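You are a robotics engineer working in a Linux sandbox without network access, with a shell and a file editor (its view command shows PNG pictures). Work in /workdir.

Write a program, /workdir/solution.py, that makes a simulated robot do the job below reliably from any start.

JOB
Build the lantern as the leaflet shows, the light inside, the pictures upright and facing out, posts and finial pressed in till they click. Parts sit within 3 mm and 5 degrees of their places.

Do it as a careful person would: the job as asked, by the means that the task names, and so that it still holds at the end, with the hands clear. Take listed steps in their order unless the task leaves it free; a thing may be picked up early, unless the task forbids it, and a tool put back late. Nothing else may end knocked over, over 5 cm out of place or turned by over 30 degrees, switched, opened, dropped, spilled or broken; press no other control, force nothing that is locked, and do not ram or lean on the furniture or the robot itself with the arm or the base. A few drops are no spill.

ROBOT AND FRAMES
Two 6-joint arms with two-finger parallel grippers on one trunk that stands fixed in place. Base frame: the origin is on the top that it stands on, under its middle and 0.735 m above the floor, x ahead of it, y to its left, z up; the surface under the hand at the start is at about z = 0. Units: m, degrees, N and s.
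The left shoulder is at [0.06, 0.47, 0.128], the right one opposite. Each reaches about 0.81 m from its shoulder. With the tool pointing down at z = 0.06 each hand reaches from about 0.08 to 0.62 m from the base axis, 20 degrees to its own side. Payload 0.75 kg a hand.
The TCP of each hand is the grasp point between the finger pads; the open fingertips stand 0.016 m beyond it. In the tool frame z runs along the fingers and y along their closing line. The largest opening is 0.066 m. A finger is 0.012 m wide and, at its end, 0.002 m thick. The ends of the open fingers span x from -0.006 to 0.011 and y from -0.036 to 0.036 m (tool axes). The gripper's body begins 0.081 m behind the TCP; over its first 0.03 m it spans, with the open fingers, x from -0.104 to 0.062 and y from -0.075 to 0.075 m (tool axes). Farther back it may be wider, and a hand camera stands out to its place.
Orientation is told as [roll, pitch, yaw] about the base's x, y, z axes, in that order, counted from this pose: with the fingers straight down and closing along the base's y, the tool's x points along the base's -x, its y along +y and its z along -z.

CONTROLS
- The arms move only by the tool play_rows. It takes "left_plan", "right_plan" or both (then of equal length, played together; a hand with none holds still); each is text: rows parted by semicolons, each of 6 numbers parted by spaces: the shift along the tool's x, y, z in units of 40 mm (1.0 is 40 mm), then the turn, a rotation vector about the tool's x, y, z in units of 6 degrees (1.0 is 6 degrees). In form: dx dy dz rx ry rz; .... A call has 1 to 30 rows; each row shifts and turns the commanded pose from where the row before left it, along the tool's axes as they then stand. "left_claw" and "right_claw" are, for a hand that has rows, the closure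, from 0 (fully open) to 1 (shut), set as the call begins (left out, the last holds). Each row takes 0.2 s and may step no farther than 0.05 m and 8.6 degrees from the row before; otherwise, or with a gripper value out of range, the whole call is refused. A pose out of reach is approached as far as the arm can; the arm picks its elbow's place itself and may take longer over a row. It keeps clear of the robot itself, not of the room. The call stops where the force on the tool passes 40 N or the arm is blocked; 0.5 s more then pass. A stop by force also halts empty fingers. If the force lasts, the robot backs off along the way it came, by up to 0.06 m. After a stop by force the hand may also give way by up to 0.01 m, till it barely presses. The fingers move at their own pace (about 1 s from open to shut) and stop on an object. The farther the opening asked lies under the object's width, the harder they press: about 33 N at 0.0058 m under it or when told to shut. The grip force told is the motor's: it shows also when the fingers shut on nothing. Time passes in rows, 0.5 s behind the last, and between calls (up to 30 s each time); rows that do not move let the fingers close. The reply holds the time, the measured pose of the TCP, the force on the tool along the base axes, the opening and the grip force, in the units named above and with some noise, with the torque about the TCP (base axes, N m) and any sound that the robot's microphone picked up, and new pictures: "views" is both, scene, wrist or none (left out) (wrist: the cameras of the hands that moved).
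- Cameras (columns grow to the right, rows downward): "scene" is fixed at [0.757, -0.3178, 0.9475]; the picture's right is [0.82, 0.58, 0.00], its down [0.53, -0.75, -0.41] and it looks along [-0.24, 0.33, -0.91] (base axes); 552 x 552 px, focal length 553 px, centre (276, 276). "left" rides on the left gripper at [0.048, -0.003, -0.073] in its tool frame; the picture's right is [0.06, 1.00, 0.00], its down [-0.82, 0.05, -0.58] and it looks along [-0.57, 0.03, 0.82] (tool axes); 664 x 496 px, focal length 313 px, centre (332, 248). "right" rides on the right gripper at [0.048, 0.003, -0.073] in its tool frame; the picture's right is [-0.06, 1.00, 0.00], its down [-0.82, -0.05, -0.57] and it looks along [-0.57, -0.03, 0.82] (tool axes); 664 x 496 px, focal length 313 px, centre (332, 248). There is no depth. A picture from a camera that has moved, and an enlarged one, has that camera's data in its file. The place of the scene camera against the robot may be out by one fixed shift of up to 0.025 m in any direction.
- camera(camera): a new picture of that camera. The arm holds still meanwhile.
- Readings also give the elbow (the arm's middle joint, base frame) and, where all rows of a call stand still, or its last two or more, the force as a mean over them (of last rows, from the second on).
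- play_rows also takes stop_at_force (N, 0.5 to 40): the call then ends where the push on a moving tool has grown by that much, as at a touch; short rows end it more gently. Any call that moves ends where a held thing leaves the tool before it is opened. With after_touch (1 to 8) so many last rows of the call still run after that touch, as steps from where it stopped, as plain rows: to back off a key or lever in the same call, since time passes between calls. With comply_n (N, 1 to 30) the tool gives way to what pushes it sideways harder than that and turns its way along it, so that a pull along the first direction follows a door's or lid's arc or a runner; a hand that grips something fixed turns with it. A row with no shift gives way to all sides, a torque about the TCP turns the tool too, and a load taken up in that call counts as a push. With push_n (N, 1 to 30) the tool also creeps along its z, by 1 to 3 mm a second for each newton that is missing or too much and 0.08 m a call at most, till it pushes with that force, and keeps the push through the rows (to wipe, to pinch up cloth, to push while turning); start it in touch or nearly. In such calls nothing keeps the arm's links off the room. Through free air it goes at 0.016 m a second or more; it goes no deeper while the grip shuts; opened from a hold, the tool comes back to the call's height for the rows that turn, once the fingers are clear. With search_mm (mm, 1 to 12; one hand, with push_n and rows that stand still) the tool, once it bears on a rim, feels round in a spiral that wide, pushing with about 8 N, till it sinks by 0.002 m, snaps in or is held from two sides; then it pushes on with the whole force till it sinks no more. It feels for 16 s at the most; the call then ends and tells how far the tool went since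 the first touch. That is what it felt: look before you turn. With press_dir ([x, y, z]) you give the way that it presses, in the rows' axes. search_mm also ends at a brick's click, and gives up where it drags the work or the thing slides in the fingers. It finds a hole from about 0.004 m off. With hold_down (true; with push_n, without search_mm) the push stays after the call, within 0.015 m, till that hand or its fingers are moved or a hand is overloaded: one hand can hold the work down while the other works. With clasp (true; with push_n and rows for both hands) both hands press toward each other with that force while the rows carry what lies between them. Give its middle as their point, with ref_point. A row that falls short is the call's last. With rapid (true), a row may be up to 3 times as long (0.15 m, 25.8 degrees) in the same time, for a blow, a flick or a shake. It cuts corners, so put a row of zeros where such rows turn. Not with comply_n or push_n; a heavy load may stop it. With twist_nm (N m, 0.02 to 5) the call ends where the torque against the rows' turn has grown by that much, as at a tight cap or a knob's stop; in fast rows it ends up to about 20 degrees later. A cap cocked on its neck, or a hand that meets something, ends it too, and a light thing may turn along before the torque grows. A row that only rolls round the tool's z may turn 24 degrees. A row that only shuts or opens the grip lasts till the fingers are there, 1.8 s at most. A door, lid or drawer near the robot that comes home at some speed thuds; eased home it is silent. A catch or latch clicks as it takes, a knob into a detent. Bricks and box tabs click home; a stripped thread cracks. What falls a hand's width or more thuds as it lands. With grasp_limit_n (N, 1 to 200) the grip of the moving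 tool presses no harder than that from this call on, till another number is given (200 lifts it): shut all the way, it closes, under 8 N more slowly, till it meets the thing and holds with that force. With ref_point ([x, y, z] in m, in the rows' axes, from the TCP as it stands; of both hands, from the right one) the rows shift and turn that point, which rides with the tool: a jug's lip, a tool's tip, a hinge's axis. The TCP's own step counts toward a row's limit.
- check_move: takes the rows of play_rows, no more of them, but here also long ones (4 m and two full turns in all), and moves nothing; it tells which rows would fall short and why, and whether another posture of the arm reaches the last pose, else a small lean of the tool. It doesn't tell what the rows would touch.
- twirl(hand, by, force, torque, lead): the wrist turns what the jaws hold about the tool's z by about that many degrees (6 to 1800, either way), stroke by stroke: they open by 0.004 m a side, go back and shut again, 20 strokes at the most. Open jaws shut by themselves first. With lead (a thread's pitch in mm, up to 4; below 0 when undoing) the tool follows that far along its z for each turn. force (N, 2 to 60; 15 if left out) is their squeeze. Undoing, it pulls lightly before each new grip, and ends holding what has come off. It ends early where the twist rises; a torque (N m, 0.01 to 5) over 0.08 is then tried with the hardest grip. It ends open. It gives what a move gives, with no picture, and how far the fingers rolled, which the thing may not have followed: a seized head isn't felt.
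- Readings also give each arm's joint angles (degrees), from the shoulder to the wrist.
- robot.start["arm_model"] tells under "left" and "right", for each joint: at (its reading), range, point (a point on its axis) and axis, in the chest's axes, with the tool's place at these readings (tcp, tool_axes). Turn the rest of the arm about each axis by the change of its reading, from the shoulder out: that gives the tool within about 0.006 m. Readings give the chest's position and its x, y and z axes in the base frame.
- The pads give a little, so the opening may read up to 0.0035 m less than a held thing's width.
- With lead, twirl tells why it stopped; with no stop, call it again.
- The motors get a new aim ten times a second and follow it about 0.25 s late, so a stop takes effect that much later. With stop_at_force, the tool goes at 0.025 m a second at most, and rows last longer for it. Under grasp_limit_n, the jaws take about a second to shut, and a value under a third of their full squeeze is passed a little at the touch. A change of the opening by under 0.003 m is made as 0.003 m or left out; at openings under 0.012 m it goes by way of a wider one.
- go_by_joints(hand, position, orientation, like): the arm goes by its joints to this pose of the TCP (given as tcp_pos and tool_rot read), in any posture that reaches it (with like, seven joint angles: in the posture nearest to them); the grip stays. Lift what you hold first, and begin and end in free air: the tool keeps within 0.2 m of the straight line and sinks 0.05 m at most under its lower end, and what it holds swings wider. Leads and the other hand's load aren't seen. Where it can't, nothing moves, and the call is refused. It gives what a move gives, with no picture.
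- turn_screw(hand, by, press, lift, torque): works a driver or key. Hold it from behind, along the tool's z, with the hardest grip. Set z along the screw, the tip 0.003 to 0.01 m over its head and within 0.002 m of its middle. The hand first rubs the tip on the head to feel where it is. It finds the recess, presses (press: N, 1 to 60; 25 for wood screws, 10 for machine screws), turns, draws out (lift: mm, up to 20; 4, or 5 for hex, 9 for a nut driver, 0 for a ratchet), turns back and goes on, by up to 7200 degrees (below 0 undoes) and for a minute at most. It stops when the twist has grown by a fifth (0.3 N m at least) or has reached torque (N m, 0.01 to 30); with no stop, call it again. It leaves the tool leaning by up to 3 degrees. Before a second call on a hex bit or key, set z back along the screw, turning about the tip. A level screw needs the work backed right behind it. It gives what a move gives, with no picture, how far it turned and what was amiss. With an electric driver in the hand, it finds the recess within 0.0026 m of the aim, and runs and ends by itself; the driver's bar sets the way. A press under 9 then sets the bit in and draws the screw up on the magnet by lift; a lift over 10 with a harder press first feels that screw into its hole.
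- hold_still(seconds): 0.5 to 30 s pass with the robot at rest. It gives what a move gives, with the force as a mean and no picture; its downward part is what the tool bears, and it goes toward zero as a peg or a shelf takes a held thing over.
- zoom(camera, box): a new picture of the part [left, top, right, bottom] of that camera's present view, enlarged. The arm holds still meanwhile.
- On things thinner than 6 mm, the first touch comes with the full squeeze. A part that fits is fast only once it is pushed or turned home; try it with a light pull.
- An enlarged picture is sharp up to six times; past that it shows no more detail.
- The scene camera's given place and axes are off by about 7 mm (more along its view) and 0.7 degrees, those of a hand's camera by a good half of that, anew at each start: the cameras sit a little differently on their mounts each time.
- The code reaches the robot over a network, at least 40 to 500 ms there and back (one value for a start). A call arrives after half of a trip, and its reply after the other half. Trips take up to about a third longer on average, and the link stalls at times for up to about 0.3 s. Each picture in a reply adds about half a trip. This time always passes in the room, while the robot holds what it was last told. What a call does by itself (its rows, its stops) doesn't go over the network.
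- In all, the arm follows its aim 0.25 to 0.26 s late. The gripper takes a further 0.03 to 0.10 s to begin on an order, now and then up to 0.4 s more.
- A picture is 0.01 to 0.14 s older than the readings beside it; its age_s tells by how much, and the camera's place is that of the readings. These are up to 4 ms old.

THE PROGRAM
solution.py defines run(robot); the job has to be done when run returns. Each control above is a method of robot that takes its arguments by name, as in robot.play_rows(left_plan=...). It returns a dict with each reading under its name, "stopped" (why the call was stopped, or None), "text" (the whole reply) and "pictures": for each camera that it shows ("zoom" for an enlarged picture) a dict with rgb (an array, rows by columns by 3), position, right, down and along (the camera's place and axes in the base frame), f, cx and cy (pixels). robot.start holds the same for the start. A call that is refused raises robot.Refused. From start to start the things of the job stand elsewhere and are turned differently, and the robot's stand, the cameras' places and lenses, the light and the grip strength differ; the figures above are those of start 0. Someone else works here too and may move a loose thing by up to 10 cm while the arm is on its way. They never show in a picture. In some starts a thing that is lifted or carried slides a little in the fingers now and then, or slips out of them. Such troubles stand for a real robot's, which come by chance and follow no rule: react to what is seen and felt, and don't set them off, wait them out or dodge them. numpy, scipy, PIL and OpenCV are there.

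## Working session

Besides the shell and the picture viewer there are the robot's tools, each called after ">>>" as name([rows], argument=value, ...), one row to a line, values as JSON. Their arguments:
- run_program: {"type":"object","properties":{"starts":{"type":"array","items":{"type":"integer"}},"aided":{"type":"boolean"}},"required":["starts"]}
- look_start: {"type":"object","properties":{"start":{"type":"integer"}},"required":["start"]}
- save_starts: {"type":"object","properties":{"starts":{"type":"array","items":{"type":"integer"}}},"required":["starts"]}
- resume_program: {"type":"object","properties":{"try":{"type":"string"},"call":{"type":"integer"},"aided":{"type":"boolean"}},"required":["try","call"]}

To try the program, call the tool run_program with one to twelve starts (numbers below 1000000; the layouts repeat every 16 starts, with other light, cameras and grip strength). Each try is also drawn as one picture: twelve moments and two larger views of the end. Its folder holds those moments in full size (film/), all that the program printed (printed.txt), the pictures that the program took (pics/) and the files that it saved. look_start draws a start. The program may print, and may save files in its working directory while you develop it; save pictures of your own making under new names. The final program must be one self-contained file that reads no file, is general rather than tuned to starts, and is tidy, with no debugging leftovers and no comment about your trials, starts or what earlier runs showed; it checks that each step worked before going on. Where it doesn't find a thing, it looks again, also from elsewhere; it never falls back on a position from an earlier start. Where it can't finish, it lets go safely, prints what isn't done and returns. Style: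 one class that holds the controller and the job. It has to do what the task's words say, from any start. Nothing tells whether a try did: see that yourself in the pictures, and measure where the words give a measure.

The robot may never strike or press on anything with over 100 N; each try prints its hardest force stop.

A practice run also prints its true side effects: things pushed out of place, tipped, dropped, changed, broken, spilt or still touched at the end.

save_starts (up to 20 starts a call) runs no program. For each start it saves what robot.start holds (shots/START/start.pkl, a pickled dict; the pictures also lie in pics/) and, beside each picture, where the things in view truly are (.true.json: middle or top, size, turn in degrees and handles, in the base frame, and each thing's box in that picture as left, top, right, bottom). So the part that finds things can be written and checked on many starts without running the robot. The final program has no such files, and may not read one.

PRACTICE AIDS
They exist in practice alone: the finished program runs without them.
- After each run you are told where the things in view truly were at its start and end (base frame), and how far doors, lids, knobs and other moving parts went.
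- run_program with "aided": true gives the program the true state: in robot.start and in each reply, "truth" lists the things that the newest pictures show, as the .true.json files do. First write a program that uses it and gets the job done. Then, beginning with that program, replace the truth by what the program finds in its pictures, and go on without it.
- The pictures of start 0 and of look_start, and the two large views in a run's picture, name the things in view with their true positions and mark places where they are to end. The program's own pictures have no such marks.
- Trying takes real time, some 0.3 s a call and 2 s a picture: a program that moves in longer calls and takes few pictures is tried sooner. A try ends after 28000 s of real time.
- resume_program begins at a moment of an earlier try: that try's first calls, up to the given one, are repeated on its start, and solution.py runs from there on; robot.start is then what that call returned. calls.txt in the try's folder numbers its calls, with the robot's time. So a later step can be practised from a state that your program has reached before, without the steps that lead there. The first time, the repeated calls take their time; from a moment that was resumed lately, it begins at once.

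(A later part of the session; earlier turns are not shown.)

View /workdir/v/a.png

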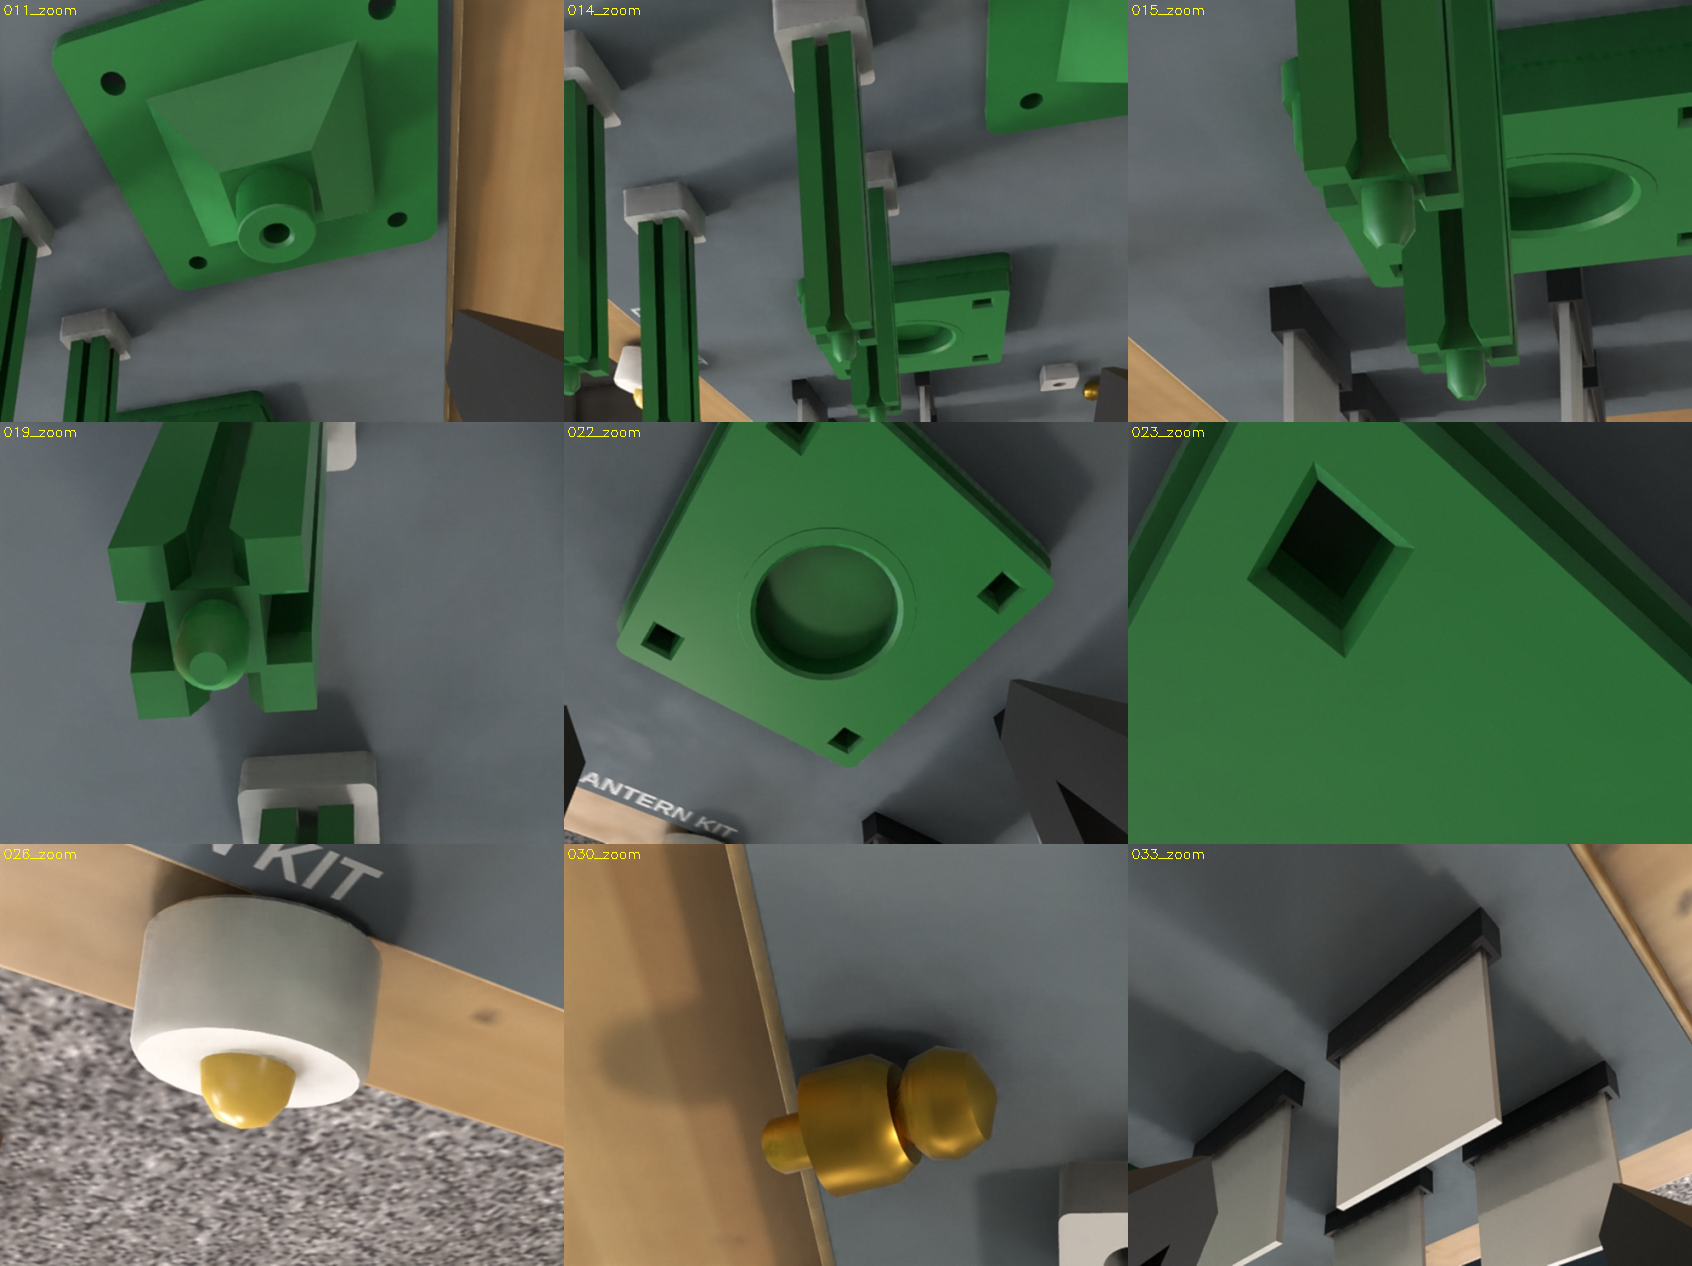

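```bash
mkdir -p /workdir/src; cd /workdir; cat > src/a_head.py <<'E'
"""Builds the lantern kit with two soft arms.

Every part has a small solid model. Fitting the edges of these models to the pictures tells
where the parts and the hands truly are; the arms are then steered by what is left to go.
"""
import itertools
from types import SimpleNamespace

import cv2
import numpy as np
from scipy import ndimage
from scipy.spatial.transform import Rotation

MM = 0.001
DEG = np.pi / 180
HANDS = ("left", "right")
X, Y, Z = np.eye(3)
DOWN = np.diag([-1.0, 1.0, -1.0])


# ---------------------------------------------------------------- poses

def unit(v):
    return np.asarray(v, float) / max(np.linalg.norm(v), 1e-12)


def turn(vector):
    """Rotation matrix of a rotation vector."""
    return cv2.Rodrigues(np.asarray(vector, float))[0]


def turn_vector(rot):
    return Rotation.from_matrix(rot).as_rotvec()


def pose(place=(0, 0, 0), rot=None):
    out = np.eye(4)
    out[:3, 3] = place
    if rot is not None:
        out[:3, :3] = rot
    return out


def inverse(a):
    return pose(-a[:3, :3].T @ a[:3, 3], a[:3, :3].T)


def apply(a, points):
    return np.asarray(points, float) @ a[:3, :3].T + a[:3, 3]


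def shifted(a, shift):
    return pose(a[:3, 3] + shift, a[:3, :3])


def nudged(a, step):
    """The pose shifted by step[:3] and turned about its own origin by step[3:]."""
    return pose(a[:3, 3] + step[:3], turn(step[3:]) @ a[:3, :3])


def step_between(a, b):
    return np.r_[b[:3, 3] - a[:3, 3], turn_vector(b[:3, :3] @ a[:3, :3].T)]


def spread(mm, deg):
    """Covariance of a pose from its uncertainties in mm and degrees."""
    return np.diag(np.r_[np.broadcast_to(mm, 3) * MM, np.broadcast_to(deg, 3) * DEG] ** 2)


def node(name, at, mesh=None, parent=None, **more):
    """A frame in the world, with the solid that it carries; `at` is its pose in the parent."""
    return SimpleNamespace(name=name, at=at, mesh=mesh, parent=parent, **more)


def world(item):
    return item.at if item.parent is None else world(item.parent) @ item.at


def rides_on(item, other):
    return item is not None and (item is other or rides_on(item.parent, other))


E
cat > src/b_mesh.py <<'E'
# ---------------------------------------------------------------- solid models (mm)

GREEN, HOLE, WHITE, GREY, BLACK, BOARD, WOOD, GOLD, OTHER = range(9)


def ring(points, z, at=(0, 0)):
    points = np.asarray(points, float)
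    return np.c_[points + at, np.full(len(points), float(z))]


def circle(radius, sides=24):
    angle = np.arange(sides) * 2 * np.pi / sides
    return radius * np.c_[np.cos(angle), np.sin(angle)]


def oblong(half_x, half_y=None, corner=0.0):
    half = np.array([half_x, half_x if half_y is None else half_y])
    signs = np.array([(1, 1), (-1, 1), (-1, -1), (1, -1)])
    if not corner:
        return signs * half
    arc = circle(corner, 16)
    return np.array([signs[k] * (half - corner) + arc[(4 * k + i) % 16]
                     for k in range(4) for i in range(5)])


def walls(rings, tone):
    """Faces between rings; rising rings face outward, sinking ones line a pit."""
    return [(tone, [np.array([a[i - 1], a[i], b[i], b[i - 1]])])
            for a, b in zip(rings, rings[1:]) for i in range(len(a))]


def solid(rings, tone, pits=()):
    top = [rings[-1]] + [pit[0] for pit in pits]
    return walls(rings, tone) + [(tone, top), (tone, [rings[0][::-1]])]


def pit(rings, tone):
    """A chamfered mouth in green, then a shaft with a floor."""
    return walls(rings[:2], GREEN) + walls(rings[1:], tone) + [(tone, [rings[-1]])]


def lathe(profile, tone, sides=24, pits=()):
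    return solid([ring(circle(r, sides), z) for r, z in profile], tone, pits)


def block(low, high, tone):
    low, high = np.array(low, float), np.array(high, float)
    outline = oblong(*(high - low)[:2] / 2)
    return solid([ring(outline, z, (low + high)[:2] / 2) for z in (low[2], high[2])], tone)


def mesh_of(faces):
    """Indexes the faces' corners and finds each edge with the faces on its two sides."""
    index, corners, loops, normals, sides = {}, [], [], [], {}
    for number, (_, face) in enumerate(faces):
        loops.append([])
        for loop in face:
            ids = []
            for point in loop:
                key = tuple(np.round(point, 4))
                if key not in index:
                    index[key] = len(corners)
                    corners.append(point)
                ids.append(index[key])
            loops[-1].append(np.array(ids))
            for a, b in zip(ids, ids[1:] + ids[:1]):
                if a != b:
                    sides.setdefault((min(a, b), max(a, b)), []).append(number)
        normals.append(unit(np.cross(face[0], np.roll(face[0], -1, axis=0)).sum(axis=0)))
    corners, normals = np.array(corners) * MM, np.array(normals)
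    pairs = np.array([(f[0], f[-1]) for f in sides.values()])
    bend = (normals[pairs[:, 0]] * normals[pairs[:, 1]]).sum(axis=1)
    return SimpleNamespace(
        corners=corners, loops=loops, normals=normals, tones=np.array([f[0] for f in faces]),
        anchors=corners[[loop[0][0] for loop in loops]], edges=np.array(list(sides)), pairs=pairs,
        sharp=(bend < np.cos(33 * DEG)) | (pairs[:, 0] == pairs[:, 1]))


E
cat > src/c_parts.py <<'E'
G = dict(pitch=39.0, s_out=5.5, s_in=4.3, s_ch=1.3, b_half=52.0, b_cr=5.0, b_ch=0.8, r_out=24.8, r_in=23.0, r_ch=1.8, r_depth=10.0,
         g_half=2.0, g_depth=4.0, f_half=3.4, f_len=4.0, f_depth=4.8, p_len=78.0, pin_r=3.0, pin_cyl=5.0, pin_tip=1.5, pin_len=8.0, ten=4.0, ten_len=10.0, ten_tip=2.8, ten_ch=1.5,
         ph_half=11.0, ph_h=12.0, ph_cr=2.5, kh_x=5.0, kh_y=37.5, kh_h=14.0, fh_half=11.0, fh_h=10.0, fh_r=4.0,
         pan_w=33.5, pan_t=1.5, pan_h=79.0, roof_t=5.0, roof_h=3.6, roof_p0=31.0, roof_p1=14.0, roof_z1=23.0, neck_r=11.0, roof_top=38.0, nh_out=5.0, nh_in=3.7, roof_cr=5.0,
         puck_r=22.0, puck_h=22.0, fl_r=9.0, fl_r1=7.0, fl_z1=30.0, fl_r2=3.0, fl_z2=34.0,
         peg_r=3.5, peg_len=10.0, peg_tip=2.4, fb_r=9.0, fb_z=10.0, fb_r2=6.5, fb_z2=13.0, fn_r=5.0, fn_z=14.0, fh_r0=7.5, fh_z0=17.5, fh_r1=7.5, fh_z1=21.0, fh_r2=5.5, fh_z2=24.5, fh_r3=2.0, fh_z3=26.0,
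         t_x0=-2.0, t_x1=8.5, t_z=16.5, t_th=2.0, w_x0=-24.0, w_x1=30.0, w_z=-48.0, w_in=6.0, w_out=24.0)


def base_faces(g):
    at = [np.array(s) * g['pitch'] for s in oblong(1)]
    sockets = [[ring(oblong(h), z, c) for h, z in ((g['s_out'], 0), (g['s_in'], -g['s_ch']), (g['s_in'], -11))] for c in at]
    recess = [ring(circle(r, 32), z) for r, z in ((g['r_out'], 0), (g['r_in'], -g['r_ch']), (g['r_in'], -g['r_depth']))]
    body = [ring(oblong(g['b_half'] - c, corner=g['b_cr'] - c), z) for c, z in ((0, -18), (0, -g['b_ch']), (g['b_ch'], 0))]
    return solid(body, GREEN, sockets + [recess]) + pit(recess, GREEN) + sum((pit(s, HOLE) for s in sockets), [])


def post_faces(g):
    def section(half, depth):
        side = np.array([(8, -half), (8 - depth, -min(half, 7.9 - depth)), (8 - depth, min(half, 7.9 - depth)), (8, half), (8, 8)])
        return np.vstack([side @ turn(Z * k * np.pi / 2)[:2, :2].T for k in range(4)])
    L = g['p_len']
    body = solid([ring(section(g['g_half'], g['g_depth']), 0), ring(section(g['g_half'], g['g_depth']), L - g['f_len']), ring(section(g['f_half'], g['f_depth']), L)], GREEN)
    pin = lathe([(g['pin_r'], L), (g['pin_r'], L + g['pin_cyl']), (g['pin_tip'], L + g['pin_len'])], GREEN, 16)
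    tenon = solid([ring(oblong(h), z) for h, z in ((g['ten_tip'], -g['ten_len']), (g['ten'], g['ten_ch'] - g['ten_len']), (g['ten'], 0))], GREEN)
    return body + pin + tenon


def roof_faces(g):
    holes = [[ring(circle(g['roof_h'], 12), z, np.array(s) * g['pitch']) for z in (g['roof_t'], 0)] for s in oblong(1)]
    plate = solid([ring(oblong(52, corner=g['roof_cr']), z) for z in (0, g['roof_t'])], GREEN, holes)
    cap = solid([ring(oblong(g['roof_p0']), g['roof_t']), ring(oblong(g['roof_p1']), g['roof_z1'])], GREEN)
    bore = [ring(circle(r, 16), g['roof_top'] - d) for r, d in ((g['nh_out'], 0), (g['nh_in'], 1.3), (g['nh_in'], 11))]
    neck = lathe([(g['neck_r'], g['roof_z1']), (g['neck_r'], g['roof_top'])], GREEN, pits=[bore])
    return plate + cap + neck + pit(bore, HOLE) + sum((walls(h, HOLE) for h in holes), [])


def puck_faces(g):
    return (lathe([(g['puck_r'], 0), (g['puck_r'], g['puck_h'])], WHITE, 32)
            + lathe([(g['fl_r'], g['puck_h']), (g['fl_r1'], g['fl_z1']), (g['fl_r2'], g['fl_z2'])], GOLD, 16))


def finial_faces(g):
    return lathe([(g['peg_tip'], -g['peg_len']), (g['peg_r'], 1.5 - g['peg_len']), (g['peg_r'], 0), (g['fb_r'], 0), (g['fb_r'], g['fb_z']), (g['fb_r2'], g['fb_z2']), (g['fn_r'], g['fn_z'])]
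                 + [(g['fh_r%d' % i], g['fh_z%d' % i]) for i in range(4)], GOLD, 16)


def panel_faces(g):
    return block((-g['pan_t'], -g['pan_w'], 0), (g['pan_t'], g['pan_w'], g['pan_h']), WHITE)


def post_holder_faces(g):
    return solid([ring(oblong(g['ph_half'], corner=g['ph_cr']), z) for z in (0, g['ph_h'])], GREY)


def panel_holder_faces(g):
    return block((-g['kh_x'], -g['kh_y'], 0), (g['kh_x'], g['kh_y'], g['kh_h']), BLACK)


def finial_holder_faces(g):
    return solid([ring(oblong(g['fh_half'], corner=g['ph_cr']), z) for z in (0, g['fh_h'])], GREY)


def board_faces(g):
    outline = [ring(oblong(150, 300), z) for z in (-11, 0)]
    return walls(outline, WOOD) + [(BOARD, [outline[1]])]


def finger_faces(g, side):
    rings = [ring([(x1, y1), (x0, y1), (x0, y0), (x1, y0)], z) for x0, x1, y0, y1, z in
             ((g['w_x0'], g['w_x1'], g['w_in'], g['w_out'], g['w_z']), (g['t_x0'], g['t_x1'], 0, g['t_th'], g['t_z']))]
    if side < 0:
        rings = [r[::-1] * (1, -1, 1) for r in rings]
    return solid(rings, BLACK)


E
cat > src/d_vision.py <<'E'
# ---------------------------------------------------------------- fitting models to pictures

NEAR = 0.01
#                 green hole white grey black board wood gold other
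BRIGHTNESS = np.array([3, 0, 7, 6, 1, 3, 5, 4, 3])


def hues(rgb):
    """How green, golden and wood-coloured each colour is, from 0 to 1."""
    r, g, b = rgb[..., 0], rgb[..., 1], rgb[..., 2]
    green = np.clip(((g - np.maximum(r, b)) / (g + 12) - 0.08) / 0.1, 0, 1)
    warm = (r - b) / (r + 12)
    return green, np.clip((warm - 0.5) / 0.14, 0, 1), np.clip((warm - 0.24) / 0.1, 0, 1)


def view_of(picture, camera):
    rgb = cv2.GaussianBlur(picture["rgb"].astype(np.float32), (0, 0), 0.8)
    return SimpleNamespace(camera=camera, rgb=rgb, f=picture["f"], size=rgb.shape[1::-1],
                           centre=np.array([picture["cx"], picture["cy"]]) - 0.5)


def pixels(view, local):
    return view.centre + view.f * local[..., :2] / np.maximum(local[..., 2:], NEAR / 2)


def project(view, points):
    return pixels(view, apply(inverse(world(view.camera)), points))


def frustum(view):
    """Planes (a, b, c, d) in the camera's frame that are positive inside the picture."""
    (cx, cy), (w, h), f = view.centre, view.size, view.f
    return np.array([(0, 0, 1, -NEAR), (f, 0, cx + 2, 0), (-f, 0, w + 1 - cx, 0),
                     (0, f, cy + 2, 0), (0, -f, h + 1 - cy, 0)])


def clipped(loop, planes):
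    for plane in planes:
        level = loop @ plane[:3] + plane[3]
        if len(loop) == 0 or level.min() >= 0:
            continue
        kept = []
        for i in range(len(loop)):
            if (level[i - 1] < 0) != (level[i] < 0):
                kept.append(loop[i - 1] + (loop[i] - loop[i - 1]) * level[i - 1] / (level[i - 1] - level[i]))
            if level[i] >= 0:
                kept.append(loop[i])
        loop = np.array(kept).reshape(-1, 3)
    return loop


def render(view, bodies):
    """Which face of which body each pixel shows. The last face stands for the background."""
    w, h = view.size
    nearness = np.zeros((h, w), np.float32)
    shown = np.full((h, w), -1, np.int32)
    us = ((np.arange(w) - view.centre[0]) / view.f).astype(np.float32)
    vs = ((np.arange(h) - view.centre[1]) / view.f).astype(np.float32)[:, None]
    eye, bounds = inverse(world(view.camera)), frustum(view)
    table, seen = [], []
    for number, body in enumerate(bodies):
        mesh, at = body.mesh, eye @ world(body)
        corners = apply(at, mesh.corners)
        outside = corners @ bounds[:, :3].T + bounds[:, 3] < 0
        if outside.all(axis=0).any():
            continue
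        normals = mesh.normals @ at[:3, :3].T
        offsets = (normals * apply(at, mesh.anchors)).sum(axis=1)
        seen.append((number, corners, offsets < 0))
        spots, astray = pixels(view, corners), outside.any(axis=1)
        for face in np.flatnonzero(offsets < -1e-6):
            ids = mesh.loops[face]
            if astray[ids[0]].any():
                if outside[ids[0]].all(axis=0).any():
                    continue
                loops = [pixels(view, clipped(corners[i], bounds)) for i in ids]
                loops = [loop for loop in loops if len(loop) > 2]
                if not loops:
                    continue
            else:
                loops = [spots[i] for i in ids]
            x0, y0 = np.maximum(loops[0].min(axis=0), 0).astype(int)
            x1, y1 = np.minimum(loops[0].max(axis=0) + 2, (w, h)).astype(int)
            if x1 <= x0 or y1 <= y0:
                continue
            mask = np.zeros((y1 - y0, x1 - x0), np.uint8)
            cv2.fillPoly(mask, [((loop - (x0, y0)) * 16).astype(np.int32) for loop in loops], 1, shift=4)
            plane = (normals[face] / offsets[face]).astype(np.float32)
            near = plane[0] * us[x0:x1] + plane[2] + plane[1] * vs[y0:y1]
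            near = np.minimum(near, 1 / max(corners[ids[0], 2].min(), NEAR))
            front = (mask > 0) & (near > nearness[y0:y1, x0:x1])
            nearness[y0:y1, x0:x1][front] = near[front]
            shown[y0:y1, x0:x1][front] = len(table)
            table.append((number, mesh.tones[face], *plane))
    table = np.array(table + [(-1, OTHER, 0, 0, 1e-3)])
    return SimpleNamespace(face=shown, body=table[:, 0].astype(int), tone=table[:, 1].astype(int),
                           plane=table[:, 2:], seen=seen)


def edge_samples(view, bodies, gap=7):
    """Points on the model edges that should show, with the tones on their two sides."""
    drawn, bounds, parts = render(view, bodies), frustum(view), []
    for number, corners, front in drawn.seen:
        mesh = bodies[number].mesh
        if not bodies[number].tracked:
            continue
        facing = front[mesh.pairs].sum(axis=1)
        ids = np.flatnonzero((facing == 1) | ((facing == 2) & mesh.sharp))
        a, b = corners[mesh.edges[ids, 0]], corners[mesh.edges[ids, 1]]
        la, lb = (c @ bounds[:, :3].T + bounds[:, 3] for c in (a, b))
        cut = la / np.where(la == lb, 1, la - lb)
        t0, t1 = np.where(la < 0, cut, 0).max(axis=1), np.where(lb < 0, cut, 1).min(axis=1)
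        inside = (t1 > t0) & ~((la < 0) & (lb < 0)).any(axis=1)
        ids, a, b, t0, t1 = (v[inside] for v in (ids, a, b, t0, t1))
        first, last = a + (b - a) * t0[:, None], a + (b - a) * t1[:, None]
        run = pixels(view, last) - pixels(view, first)
        length = np.linalg.norm(run, axis=1)
        count = np.where(length > 1.5, np.clip(np.round(length / gap), 1, 40), 0).astype(int)
        of = np.repeat(np.arange(len(ids)), count)
        share = (np.arange(len(of)) - np.repeat(np.cumsum(count) - count, count) + 0.5) / count[of]
        share = share * first[of, 2] / (share * first[of, 2] + (1 - share) * last[of, 2])
        parts.append((np.full(len(of), number), ids[of], t0[of] + share * (t1 - t0)[of],
                      first[of] + share[:, None] * (last - first)[of],
                      run[of][:, ::-1] * (1, -1) / length[of, None], np.minimum(length / gap, 1)[of]))
    if not parts:
        return None
    body, edge, share, local, normal, weight = (np.concatenate(v) for v in zip(*parts))
    spot = pixels(view, local)
    keep = ((spot > 4) & (spot < np.array(view.size) - 5)).all(axis=1)

    def face_at(offset):
        u, v = np.clip(np.round(spot + offset * normal), 0, np.array(view.size) - 1).astype(int).T
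        return drawn.face[v, u]

    faces = np.c_[face_at(-2), face_at(2)]
    owner, tone, planes = drawn.body[faces], drawn.tone[faces], drawn.plane[faces]
    depth = local[:, 2:] / np.maximum((planes * local[:, None]).sum(axis=2), 1e-6)
    own = owner == body[:, None]
    ahead = local[:, 2:] - depth
    keep &= own.any(axis=1) & (ahead < np.where(own, 4 * MM, 1.5 * MM)).all(axis=1)
    keep &= (own & (np.abs(ahead) < 4 * MM)).any(axis=1)
    bend = (planes[:, 0] * planes[:, 1]).sum(axis=1) / np.linalg.norm(planes, axis=2).prod(axis=1)
    alike = tone[:, 0] == tone[:, 1]
    keep &= ~alike | (bend < 0.85) | (np.abs(ahead).max(axis=1) > 5 * MM)
    keep &= ~(alike & np.isin(tone[:, 0], (HOLE, BLACK, GOLD, WOOD)))
    masked = np.array([not b.tracked and b.masks for b in bodies] + [False])
    for offset in (-7, 7):
        near = face_at(offset)
        keep &= ~(masked[drawn.body[near]] & ((drawn.plane[near] * local).sum(axis=1) > 1))
    if not keep.any():
        return None
    point = apply(world(view.camera), local)
    for number in np.unique(body):
        point[body == number] = apply(inverse(world(bodies[number])), point[body == number])
    return SimpleNamespace(view=view, bodies=bodies, body=body[keep], edge=edge[keep], share=share[keep],
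                           point=point[keep], spot=spot[keep], normal=normal[keep], tone=tone[keep],
                           weight=(weight * np.where(alike, 0.4, 1))[keep], scale=view.f / local[keep, 2])


def scan(found, reach):
    """Scores, along each sample's normal, how much the picture looks like its edge."""
    steps = np.arange(-reach - 3, reach + 4, dtype=np.float32)
    along = found.normal[:, ::-1] * (1, -1)
    colour = 0
    for side in (-1.5, 0, 1.5):
        grid = ((found.spot + side * along)[:, None] + steps[:, None] * found.normal[:, None]).astype(np.float32)
        colour = colour + cv2.remap(found.view.rgb, grid[..., 0], grid[..., 1], cv2.INTER_LINEAR,
                                    borderMode=cv2.BORDER_REPLICATE) / 3
    slope = np.linalg.norm(colour[:, 2:] - colour[:, :-2], axis=2)
    low, mid, high = slope[:, 1:-3], slope[:, 2:-2], slope[:, 3:-1]
    peak = (mid >= low) & (mid > high)
    found.offset = steps[3:-3] + np.where(peak, (high - low) / np.maximum(2 * (2 * mid - low - high), 1e-6), 0)
    green, gold, wood = hues(colour)
    light, plain = colour.mean(axis=2), (1 - green) * (1 - wood)
    dark = np.clip((75 - light) / 25, 0, 1)
    match = np.stack([np.maximum(green, np.clip((22 - light) / 10, 0, 1)), np.clip((110 - light) / 25, 0, 1),
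                      np.maximum(plain, 0.5 * (1 - green) * (1 - gold)), plain,
                      np.maximum(plain * np.clip((125 - light) / 25, 0, 1), dark * (1 - green)), plain,
                      np.maximum(wood * (1 - 0.6 * gold), 0.3 * plain), np.maximum(gold, 0.5 * wood), 1 + 0 * plain])
    rows = np.arange(len(light))
    (a, b), before, after = found.tone.T, slice(None, -6), slice(6, None)
    score = peak * mid / (mid + 0.12 * light[:, 3:-3] + 4) * (mid > 3.5)
    score = score * match[a, rows, before] * match[b, rows, after]
    for this, other, part in ((a, b, before), (b, a, after)):
        vague = (this == OTHER) & np.isin(other, (GREEN, GOLD))
        score[vague] *= 1 - 0.8 * match[other, rows, part][vague]
    rise = np.where((a == OTHER) | (b == OTHER), 0, BRIGHTNESS[b] - BRIGHTNESS[a])
    coloured = np.isin(found.tone, (GREEN, GOLD, WOOD)).any(axis=1) & ~(found.tone == HOLE).any(axis=1)
    wrong = (light[:, after] - light[:, before]) * rise[:, None] < 0
    score = score * np.where(wrong & ~coloured[:, None], np.where((found.tone == WHITE).any(axis=1), 0.5, 0.1)[:, None], 1)
    found.score = score.astype(np.float32)
    return found


def linearised(found, free):
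    """How far each sample has moved along its normal, and how the free frames would move it."""
    view, points = found.view, np.empty_like(found.point)
    signs = np.zeros((len(points), len(free)))
    for number in np.unique(found.body):
        body, mine = found.bodies[number], found.body == number
        points[mine] = apply(world(body), found.point[mine])
        signs[mine] = [int(rides_on(body, item)) - int(rides_on(view.camera, item)) for item in free]
    camera = world(view.camera)
    local = apply(inverse(camera), points)
    moved = ((pixels(view, local) - found.spot) * found.normal).sum(axis=1)
    pull = np.c_[found.normal, -(found.normal * local[:, :2]).sum(axis=1) / local[:, 2]]
    pull = (pull * view.f / local[:, 2:]) @ camera[:3, :3].T
    columns = []
    for k, item in enumerate(free):
        axes = np.eye(3) if item.parent is None else world(item.parent)[:3, :3]
        lever = np.cross(points - world(item)[:3, 3], pull)
        columns.append(signs[:, k:k + 1] * np.c_[pull @ axes, lever @ axes])
    return moved, np.hstack(columns)


def coarse(views, bodies, item, cov, most=90):
    """Searches the uncertain range of one frame for the pose at which most edges agree."""
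    root, dice, tables = np.linalg.cholesky(cov), np.random.default_rng(0), []
    for view in views:
        found = edge_samples(view, bodies, gap=10)
        if found is None:
            continue
        rates = linearised(found, [item])[1] @ root
        sway = np.linalg.norm(rates, axis=1)
        use = (sway > 1e-6) & ((found.tone[:, 0] != found.tone[:, 1]) | (found.tone[:, 0] == WHITE))
        if use.any():
            reach = int(np.clip(3 * np.percentile(sway[use], 90), 8, most))
            score = np.pad(scan(found, reach).score[use], ((0, 0), (most - reach + 12,) * 2))
            tables.append((rates[use], score * found.weight[use, None], np.maximum(found.scale[use] * MM / 4, 1)))
    if not tables:
        return
    rates, score, coarseness = (np.concatenate(v) for v in zip(*tables))
    pick = dice.permutation(len(rates))[:500]
    rates, score = rates[pick].astype(np.float32), score[pick]
    sway, rows = np.sqrt((rates ** 2).sum(axis=1).mean()), np.arange(len(pick))[:, None]
    best, size, count = np.zeros((1, 6)), 1.3, 4000
    while True:
        blur = max(1.5, 0.22 * sway * size)
        soft = np.zeros_like(score)
        for width, share in ((blur * 1.6, 0.35), (blur, 0.35), (blur * 0.5, 0.3)):
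            soft += share * ndimage.maximum_filter1d(score, 2 * int(width) + 1, axis=1)
        tries = np.vstack([best, best[dice.integers(len(best), size=count)] + size * dice.normal(size=(count, 6))])
        columns = np.clip(rates @ tries.T.astype(np.float32) + most + 12.5, 0, score.shape[1] - 1).astype(np.int16)
        merit = soft[rows, columns].sum(axis=0)
        merit = merit / max(merit.max(), 1e-6) - 0.003 * (tries ** 2).sum(axis=1)
        best = tries[np.argsort(-merit)[:25]]
        if blur <= 1.5:
            break
        size, count = size * 0.5, 2000
    item.at = nudged(item.at, root @ best[0])


def fit(views, bodies, priors, reaches=(12, 6)):
    """Moves the frames in priors, a list of (frame, expected pose, covariance), onto the pictures."""
    free = [item for item, _, _ in priors]
    stiff = np.zeros((6 * len(free),) * 2)
    for k, (_, _, cov) in enumerate(priors):
        stiff[6 * k:6 * k + 6, 6 * k:6 * k + 6] = np.linalg.inv(cov)
    normal, scans = stiff, []
    for reach in reaches:
        scans = [scan(s, reach + 2) for s in (edge_samples(view, bodies) for view in views) if s is not None]
        for width in np.geomspace(reach / 2, max(1.0, reach / 6), 6):
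            normal = stiff.copy()
            pull = stiff @ np.concatenate([step_between(item.at, mean) for item, mean, _ in priors])
            for found in scans:
                moved, rates = linearised(found, free)
                slack = np.hypot(width, 0.15 * MM * found.scale)
                miss = found.offset - moved[:, None]
                merit = found.score / (1 + (miss / slack[:, None]) ** 2) ** 2
                rows, best = np.arange(len(miss)), merit.argmax(axis=1)
                found.miss, found.merit = miss[rows, best], merit[rows, best]
                found.hit = (found.score[rows, best] > 0.12) & (np.abs(found.miss) < np.hypot(1.6, 0.45 * MM * found.scale))
                weight = found.weight * found.merit / (1 + (0.3 * MM * found.scale) ** 2)
                normal += rates.T @ (rates * weight[:, None])
                pull += rates.T @ (weight * found.miss)
            for item, step in zip(free, np.linalg.solve(normal, pull).reshape(-1, 6)):
                item.at = nudged(item.at, step)
    return SimpleNamespace(scans=scans, free=free, cov=np.linalg.inv(normal))


def support(result, wanted, view=None):
    """The share of the wanted bodies' outline that the pictures bear out, and its length."""
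    hits = total = 0.0
    for found in result.scans:
        if view is None or found.view is view:
            mine = np.array([any(b is w for w in wanted) for b in found.bodies])[found.body]
            mine &= found.tone[:, 0] != found.tone[:, 1]
            hits += found.weight[mine & found.hit].sum()
            total += found.weight[mine].sum()
    return hits / max(total, 1e-6), total


E
cat > dev.py <<'E'
import numpy as np, cv2
def overlay(res, k=0, scale=1):
    f=res.scans[k]; im=np.clip(f.view.rgb,0,255).astype(np.uint8)[...,::-1].copy()
    im=cv2.resize(im,None,fx=scale,fy=scale,interpolation=cv2.INTER_CUBIC)
    pts=np.empty_like(f.point)
    for n in np.unique(f.body): pts[f.body==n]=apply(world(f.bodies[n]),f.point[f.body==n])
    sp=project(f.view,pts)
    for s,h,t in zip(sp,f.hit,f.tone):
        cv2.circle(im,tuple((((s+.5)*scale-.5)*16).astype(int).tolist()),18,(255,255,0) if h else ((0,0,255) if t[0]!=t[1] else (255,0,255)),-1,cv2.LINE_AA,4)
    return im
def grid(ims,cols,out,sc=1):
    H=max(i.shape[0] for i in ims); W=max(i.shape[1] for i in ims); rows=(len(ims)+cols-1)//cols
    M=np.zeros((H*rows,W*cols,3),np.uint8)
    for k,i in enumerate(ims): M[k//cols*H:k//cols*H+i.shape[0],k%cols*W:k%cols*W+i.shape[1]]=i
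    cv2.imwrite(out,cv2.resize(M,None,fx=sc,fy=sc,interpolation=cv2.INTER_AREA))
def campose(p): 
    R=np.c_[p['right'],p['down'],p['along']]; u,_,vt=np.linalg.svd(R); return pose(p['position'],u@vt)
np.set_printoptions(precision=2,suppress=True,linewidth=170)
E
cat > geofit.py <<'E'
import pickle,sys,time,json
for f in ['src/a_head.py','src/b_mesh.py','src/c_parts.py','src/d_vision.py','dev.py']: exec(open(f).read())
L=pickle.load(open('runs/008_start2/log.pkl','rb'))
S0=pickle.load(open('shots/2/start.pkl','rb'))
y0=-0.07
makers=dict(base=base_faces,post=post_faces,roof=roof_faces,puck=puck_faces,finial=finial_faces,panel=panel_faces,ph=post_holder_faces,kh=panel_holder_faces,fh=finial_holder_faces,board=board_faces,fl=lambda g:finger_faces(g,1),fr=lambda g:finger_faces(g,-1))
def meshes(g): return {k:mesh_of(m(g)) for k,m in makers.items()}
M=meshes(G)
def body(kind,at,**k): return node(kind,at,M[kind],tracked=k.pop('tracked',True),masks=True,**k)
B=[body('board',pose((.47,y0,.011))),body('base',pose((.47,y0,.029)))]
for x in(.477,.555):
    for y in (-.125,-.195): B+=[body('post',pose((x,y0+y,.023))),body('ph',pose((x,y0+y,.011)))]
for x in(.47,.555):
    for y in (.128,.23): B+=[body('panel',pose((x,y0+y,.011),turn(Y*3*DEG))),body('kh',pose((x,y0+y,.011)))]
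B.append(body('fh',pose((.385,y0+.13,.011))))
B.append(body('roof',pose((.38,-.265,.011))))
B.append(body('puck',pose((.638,-.032,.023),turn(Y*19*DEG))@pose((0,0,-.017))))
B.append(body('finial',pose((.337,.089,.02),turn(Z*(-74-90)*DEG)@turn(Y*90*DEG))@pose((0,0,-.008))))
groups=[]  # (camera node, views, fingers)
scene=node('scene',campose(S0['pictures']['scene']))
groups.append([scene,[view_of(S0['pictures']['scene'],scene)],[],None])
for n,k,st,cmd,pics in L:
    for c,p in (pics or {}).items():
        if c=='zoom':
            g=groups[0] if k['camera']=='scene' else groups[-1]; g[1].append(view_of(p,g[0]))
        else:
            cam=node(c,campose(p)); T=pose(st[c+'_tcp_pos'],Rotation.from_euler('xyz',st[c+'_tool_rot'],degrees=True).as_matrix()@DOWN)
            tool=node('tool',inverse(cam.at)@T,parent=cam); gap=st[c+'_finger_gap']
            groups.append([cam,[view_of(p,cam)],[body('fl',pose((0,gap/2,0)),parent=tool,tracked=False),body('fr',pose((0,-gap/2,0)),parent=tool,tracked=False)],(c,st,cam.at.copy())])
E
cat > t1.py <<'E'
exec(open('geofit.py').read())
ims=[]
for cam,views,F,info in groups:
    t=time.time(); a0=cam.at.copy(); cov=spread(8,3) if info else spread(10,0.8)
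    coarse(views[:1],B+F,cam,cov); t1=time.time()
    r=fit(views[:1],B+F,[(cam,a0,cov)]); d=step_between(a0,cam.at)
    print(cam.name,d[:3]/MM,d[3:]/DEG,np.array(support(r,B)),round(t1-t,2),round(time.time()-t1,2))
    ims.append(overlay(r))
grid(ims[:9],3,'v/a.png',0.85)
E
python3 t1.py
```

```text
scene [ -0.54 -10.3    3.38] [-0.6   0.65 -0.17] [  0.9  413.88] 0.07 0.06
right [3.32 1.75 0.43] [-0.09 -0.09 -0.87] [  0.89 177.13] 0.04 0.04
right [-3.72 10.16 -3.22] [ 0.49 -0.13 -0.89] [  0.86 402.61] 0.07 0.07
right [-4.28  9.69  0.02] [ 0.57  0.02 -0.76] [  0.78 381.22] 0.06 0.06
right [ 4.07  6.12 -6.02] [ 0.1  -0.58 -1.09] [  0.83 347.4 ] 0.05 0.05
right [ 1.92  9.92 -3.97] [ 0.83  0.21 -0.97] [  0.83 382.67] 0.07 0.05
right [6.56 3.98 1.02] [ 1.32  0.34 -0.25] [  0.67 240.36] 0.04 0.03
right [ 1.77  7.53 -7.56] [ 0.09 -0.99 -0.96] [  0.85 189.94] 0.04 0.05
left [0.2  1.39 3.55] [ 2.46  0.16 -1.56] [  0.8  243.34] 0.05 0.06
left [-4.97  2.94  5.16] [ 2.34 -0.41 -1.09] [  0.78 309.21] 0.05 0.06
left [-0.04  1.37  4.95] [ 2.73  1.18 -1.57] [  0.84 315.32] 0.05 0.06
```

View /workdir/v/a.png

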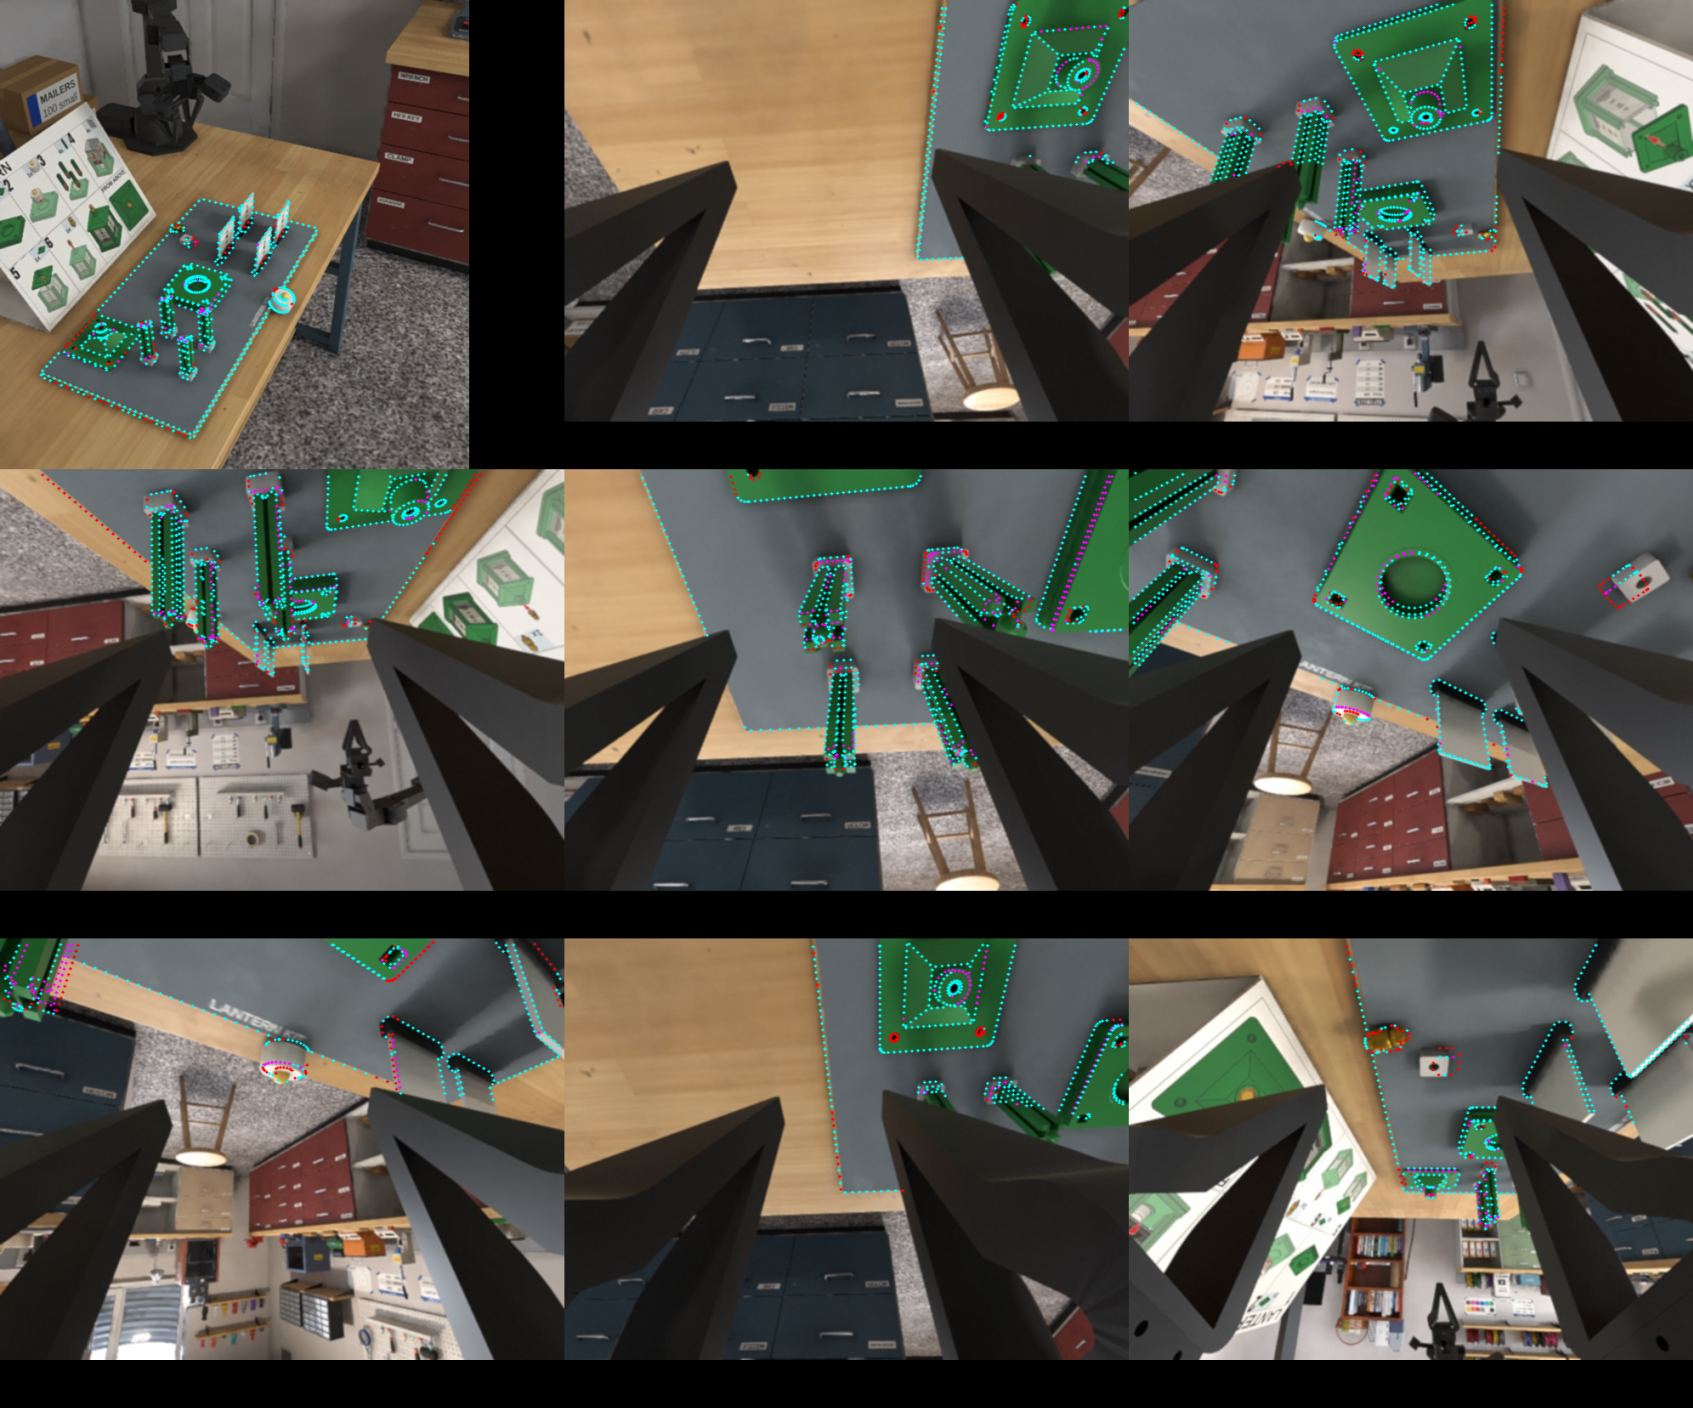

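```bash
cd /workdir; cat > ba.py <<'E'
def bundle(groups,B,priors,keys,reaches,sig=1.5,extra=None):
    g0=dict(G); free=[p[0] for p in priors]; n=6*len(free); m=len(keys)
    stiff=np.zeros((n+m,n+m))
    for k,(_,_,c) in enumerate(priors): stiff[6*k:6*k+6,6*k:6*k+6]=np.linalg.inv(c)
    stiff[n:,n:]=np.eye(m)/sig**2
    allb=B+[f for g in groups for f in g[2]]
    for reach in reaches:
        M.update(meshes(G))
        for b in allb: b.mesh=M[b.name]
        D={k:np.zeros(M[k].corners.shape+(m,)) for k in M}
        for j,key in enumerate(keys):
            g=dict(G); g[key]+=0.013
            for k,mk in makers.items():
                f1=mk(g); f0=mk(G)
                if all(np.allclose(a,b) for x,y in zip(f0,f1) for a,b in zip(x[1],y[1])): continue
                for fi,(x,y) in enumerate(zip(f0,f1)):
                    for li,(a,b) in enumerate(zip(x[1],y[1])): D[k][M[k].loops[fi][li],:,j]=(b-a)/0.013*MM
        scans=[]
        for cam,views,F,info in groups:
            for v in views:
                s=edge_samples(v,B+F,gap=5)
                if s is None: continue
                s=scan(s,int(reach*max(1,np.median(s.scale)*MM/2.5))+2); s.dP=np.zeros((len(s.body),3,m))
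                for nb in np.unique(s.body):
                    b=s.bodies[nb]; i=s.body==nb; e=b.mesh.edges[s.edge[i]]; t=s.share[i][:,None,None]
                    s.dP[i]=D[b.name][e[:,0]]*(1-t)+D[b.name][e[:,1]]*t
                scans.append(s)
        for width in np.geomspace(reach/2,max(1,reach/5),4):
            N=stiff.copy(); pull=stiff@np.r_[np.concatenate([step_between(i.at,mean) for i,mean,_ in priors]),[g0[k]-G[k] for k in keys]]
            for s in scans:
                moved,rates=linearised(s,free); Jg=np.zeros((len(moved),m))
                for nb in np.unique(s.body):
                    b=s.bodies[nb]; i=s.body==nb
                    A=inverse(world(s.view.camera))@world(b); loc=apply(A,s.point[i])
                    p=np.c_[s.normal[i],-(s.normal[i]*loc[:,:2]).sum(1)/loc[:,2]]*s.view.f/loc[:,2:]
                    Jg[i]=np.einsum('nk,nkm->nm',p@A[:3,:3],s.dP[i])
                J=np.c_[rates,Jg]; slack=width*np.maximum(1,s.scale*MM/2.5)
                miss=s.offset-moved[:,None]; merit=s.score/(1+(miss/slack[:,None])**2)**2
                rows,best=np.arange(len(miss)),merit.argmax(1); s.miss=miss[rows,best]
                s.hit=(s.score[rows,best]>.12)&(abs(s.miss)<np.hypot(1.0,.2*MM*s.scale))
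                w=s.weight*merit[rows,best]/(1+(.15*MM*s.scale)**2)
                N+=J.T@(J*w[:,None]); pull+=J.T@(w*s.miss)
            d=np.linalg.solve(N,pull)
            for it,st in zip(free,d[:n].reshape(-1,6)): it.at=nudged(it.at,st)
            for k,x in zip(keys,d[n:]): G[k]+=x
            for s in scans: s.point+=s.dP@d[n:]
    sd=np.sqrt(np.diag(np.linalg.inv(N)))[n:]
    print(' '.join('%s=%.2f(%.2f)'%(k,G[k],s) for k,s in zip(keys,sd)))
    return SimpleNamespace(scans=scans)
E
cat > t2.py <<'E'
exec(open('geofit.py').read()); exec(open('ba.py').read())
pri=[]
for cam,views,F,info in groups:
    a0=cam.at.copy(); cov=spread(8,3) if info else spread(10,0.8)
    coarse(views[:1],B+F,cam,cov); fit(views[:1],B+F,[(cam,a0,cov)]); pri.append((cam,a0,cov))
allv=[v for g in groups for v in g[1]]
for b in B:
    if b.name=='base': continue
    cov={'board':spread((2,2,.3),(.02,.02,.1)),'post':spread(1,1),'ph':spread((1,1,.05),.05),'panel':spread(1.5,1.5),'kh':spread((2,1,.05),.05),'fh':spread((10,10,.05),.05),'roof':spread((2,2,.05),(.05,.05,1)),'puck':spread(3,12),'finial':spread(2,8)}[b.name]
    pri.append((b,b.at.copy(),cov))
    if b.name in('fh','puck','finial'): coarse([v for v in allv if v.f>500],B,b,cov)
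keys=[k for k in G if k not in('b_half','ten','ten_len','ten_tip','ten_ch','fh_r') and k[:2] not in('t_','w_')]
r=bundle(groups,B,pri,keys,(8,6,5,4,3,3))
for b in B: print(b.name,(b.at[:3,3]-[.47,y0,0])/MM,turn_vector(b.at[:3,:3])/DEG)
json.dump(G,open('G.json','w'))
idx=[i for i,s in enumerate(r.scans) if s.view.f>500 and s.view.camera.name!='scene']
print(len(idx))
grid([overlay(r,idx[i]) for i in (0,2,3,4,5,6,7,8,9)],3,'v/a.png',0.85)
E
time python3 t2.py
```

```text
pitch=38.14(0.02) s_out=5.02(0.02) s_in=5.03(0.02) s_ch=-0.12(0.04) b_cr=5.79(0.22) b_ch=1.52(0.03) r_out=24.08(0.07) r_in=22.59(0.05) r_ch=0.96(0.06) r_depth=9.95(0.09) g_half=1.84(0.02) g_depth=3.88(0.06) f_half=3.35(0.03) f_len=3.15(0.12) f_depth=3.93(0.03) p_len=80.57(0.07) pin_r=3.11(0.03) pin_cyl=4.88(0.10) pin_tip=1.55(0.05) pin_len=7.08(0.07) ph_half=12.14(0.02) ph_h=11.12(0.06) ph_cr=2.04(0.11) kh_x=5.19(0.03) kh_y=37.80(0.06) kh_h=13.90(0.11) fh_half=12.27(0.02) fh_h=11.11(0.06) pan_w=33.41(0.05) pan_t=1.61(0.02) pan_h=80.01(0.67) roof_t=5.47(0.06) roof_h=3.63(0.04) roof_p0=31.11(0.04) roof_p1=14.04(0.06) roof_z1=22.63(0.10) neck_r=12.07(0.06) roof_top=37.84(0.11) nh_out=4.25(0.10) nh_in=4.00(0.17) roof_cr=5.73(0.21) puck_r=22.09(0.04) puck_h=22.53(0.06) fl_r=9.22(0.11) fl_r1=7.73(0.22) fl_z1=28.38(0.46) fl_r2=4.53(0.26) fl_z2=32.17(0.20) peg_r=6.33(0.09) peg_len=6.50(0.28) peg_tip=3.51(0.43) fb_r=7.70(0.07) fb_z=7.84(0.78) fb_r2=9.52(0.13) fb_z2=14.42(0.43) fn_r=7.35(0.97) fn_z=13.03(1.42) fh_r0=9.27(0.15) fh_z0=19.78(0.28) fh_r1=4.76(0.43) fh_z1=21.02(0.98) fh_r2=3.66(0.20) fh_z2=28.76(0.32) fh_r3=1.99(1.50) fh_z3=26.00(1.50)
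board [-0.12  0.68  9.38] [-0.01 -0.01 -0.07]
base [ 0.  0. 29.] [0. 0. 0.]
post [   6.81 -125.65   22.1 ] [-0.01 -0.07 -0.06]
ph [   6.84 -125.68   11.01] [-0. -0.  0.]
post [   6.83 -196.12   22.16] [ 0.01 -0.14  0.05]
ph [   6.81 -196.15   11.02] [-0.  0. -0.]
post [  85.38 -125.7    22.2 ] [-0.06 -0.06 -0.26]
ph [  85.44 -125.69   11.03] [-0. -0. -0.]
post [  85.3  -196.15   22.17] [-0.09 -0.04 -0.23]
ph [  85.35 -196.11   11.02] [-0. -0.  0.]
panel [ -0.08 128.88  11.09] [-0.04  2.79 -0.17]
kh [ -0.18 128.95  10.97] [-0.01  0.    0.02]
panel [ -0.06 231.16  11.14] [-0.1   2.87 -0.01]
kh [ -0.22 232.22  10.96] [ 0.01  0.   -0.  ]
panel [ 85.57 128.86  11.31] [ 0.13  2.81 -0.17]
kh [ 85.51 129.12  11.02] [-0.01 -0.   -0.02]
panel [ 85.54 231.96  11.43] [ 0.1   2.88 -0.04]
kh [ 85.61 232.28  11.02] [ 0.01  0.   -0.01]
fh [-96.7 130.7  11. ] [-0.    0.    0.01]
roof [ -90.61 -196.49   11.  ] [0.06 0.05 0.03]
puck [163.95  37.7    7.92] [-1.02 19.62 -0.79]
finial [-125.4   162.71   20.  ] [ 120.89   24.82 -120.41]
11
real	0m16.062s
user	0m21.369s
sys	0m0.251s
```

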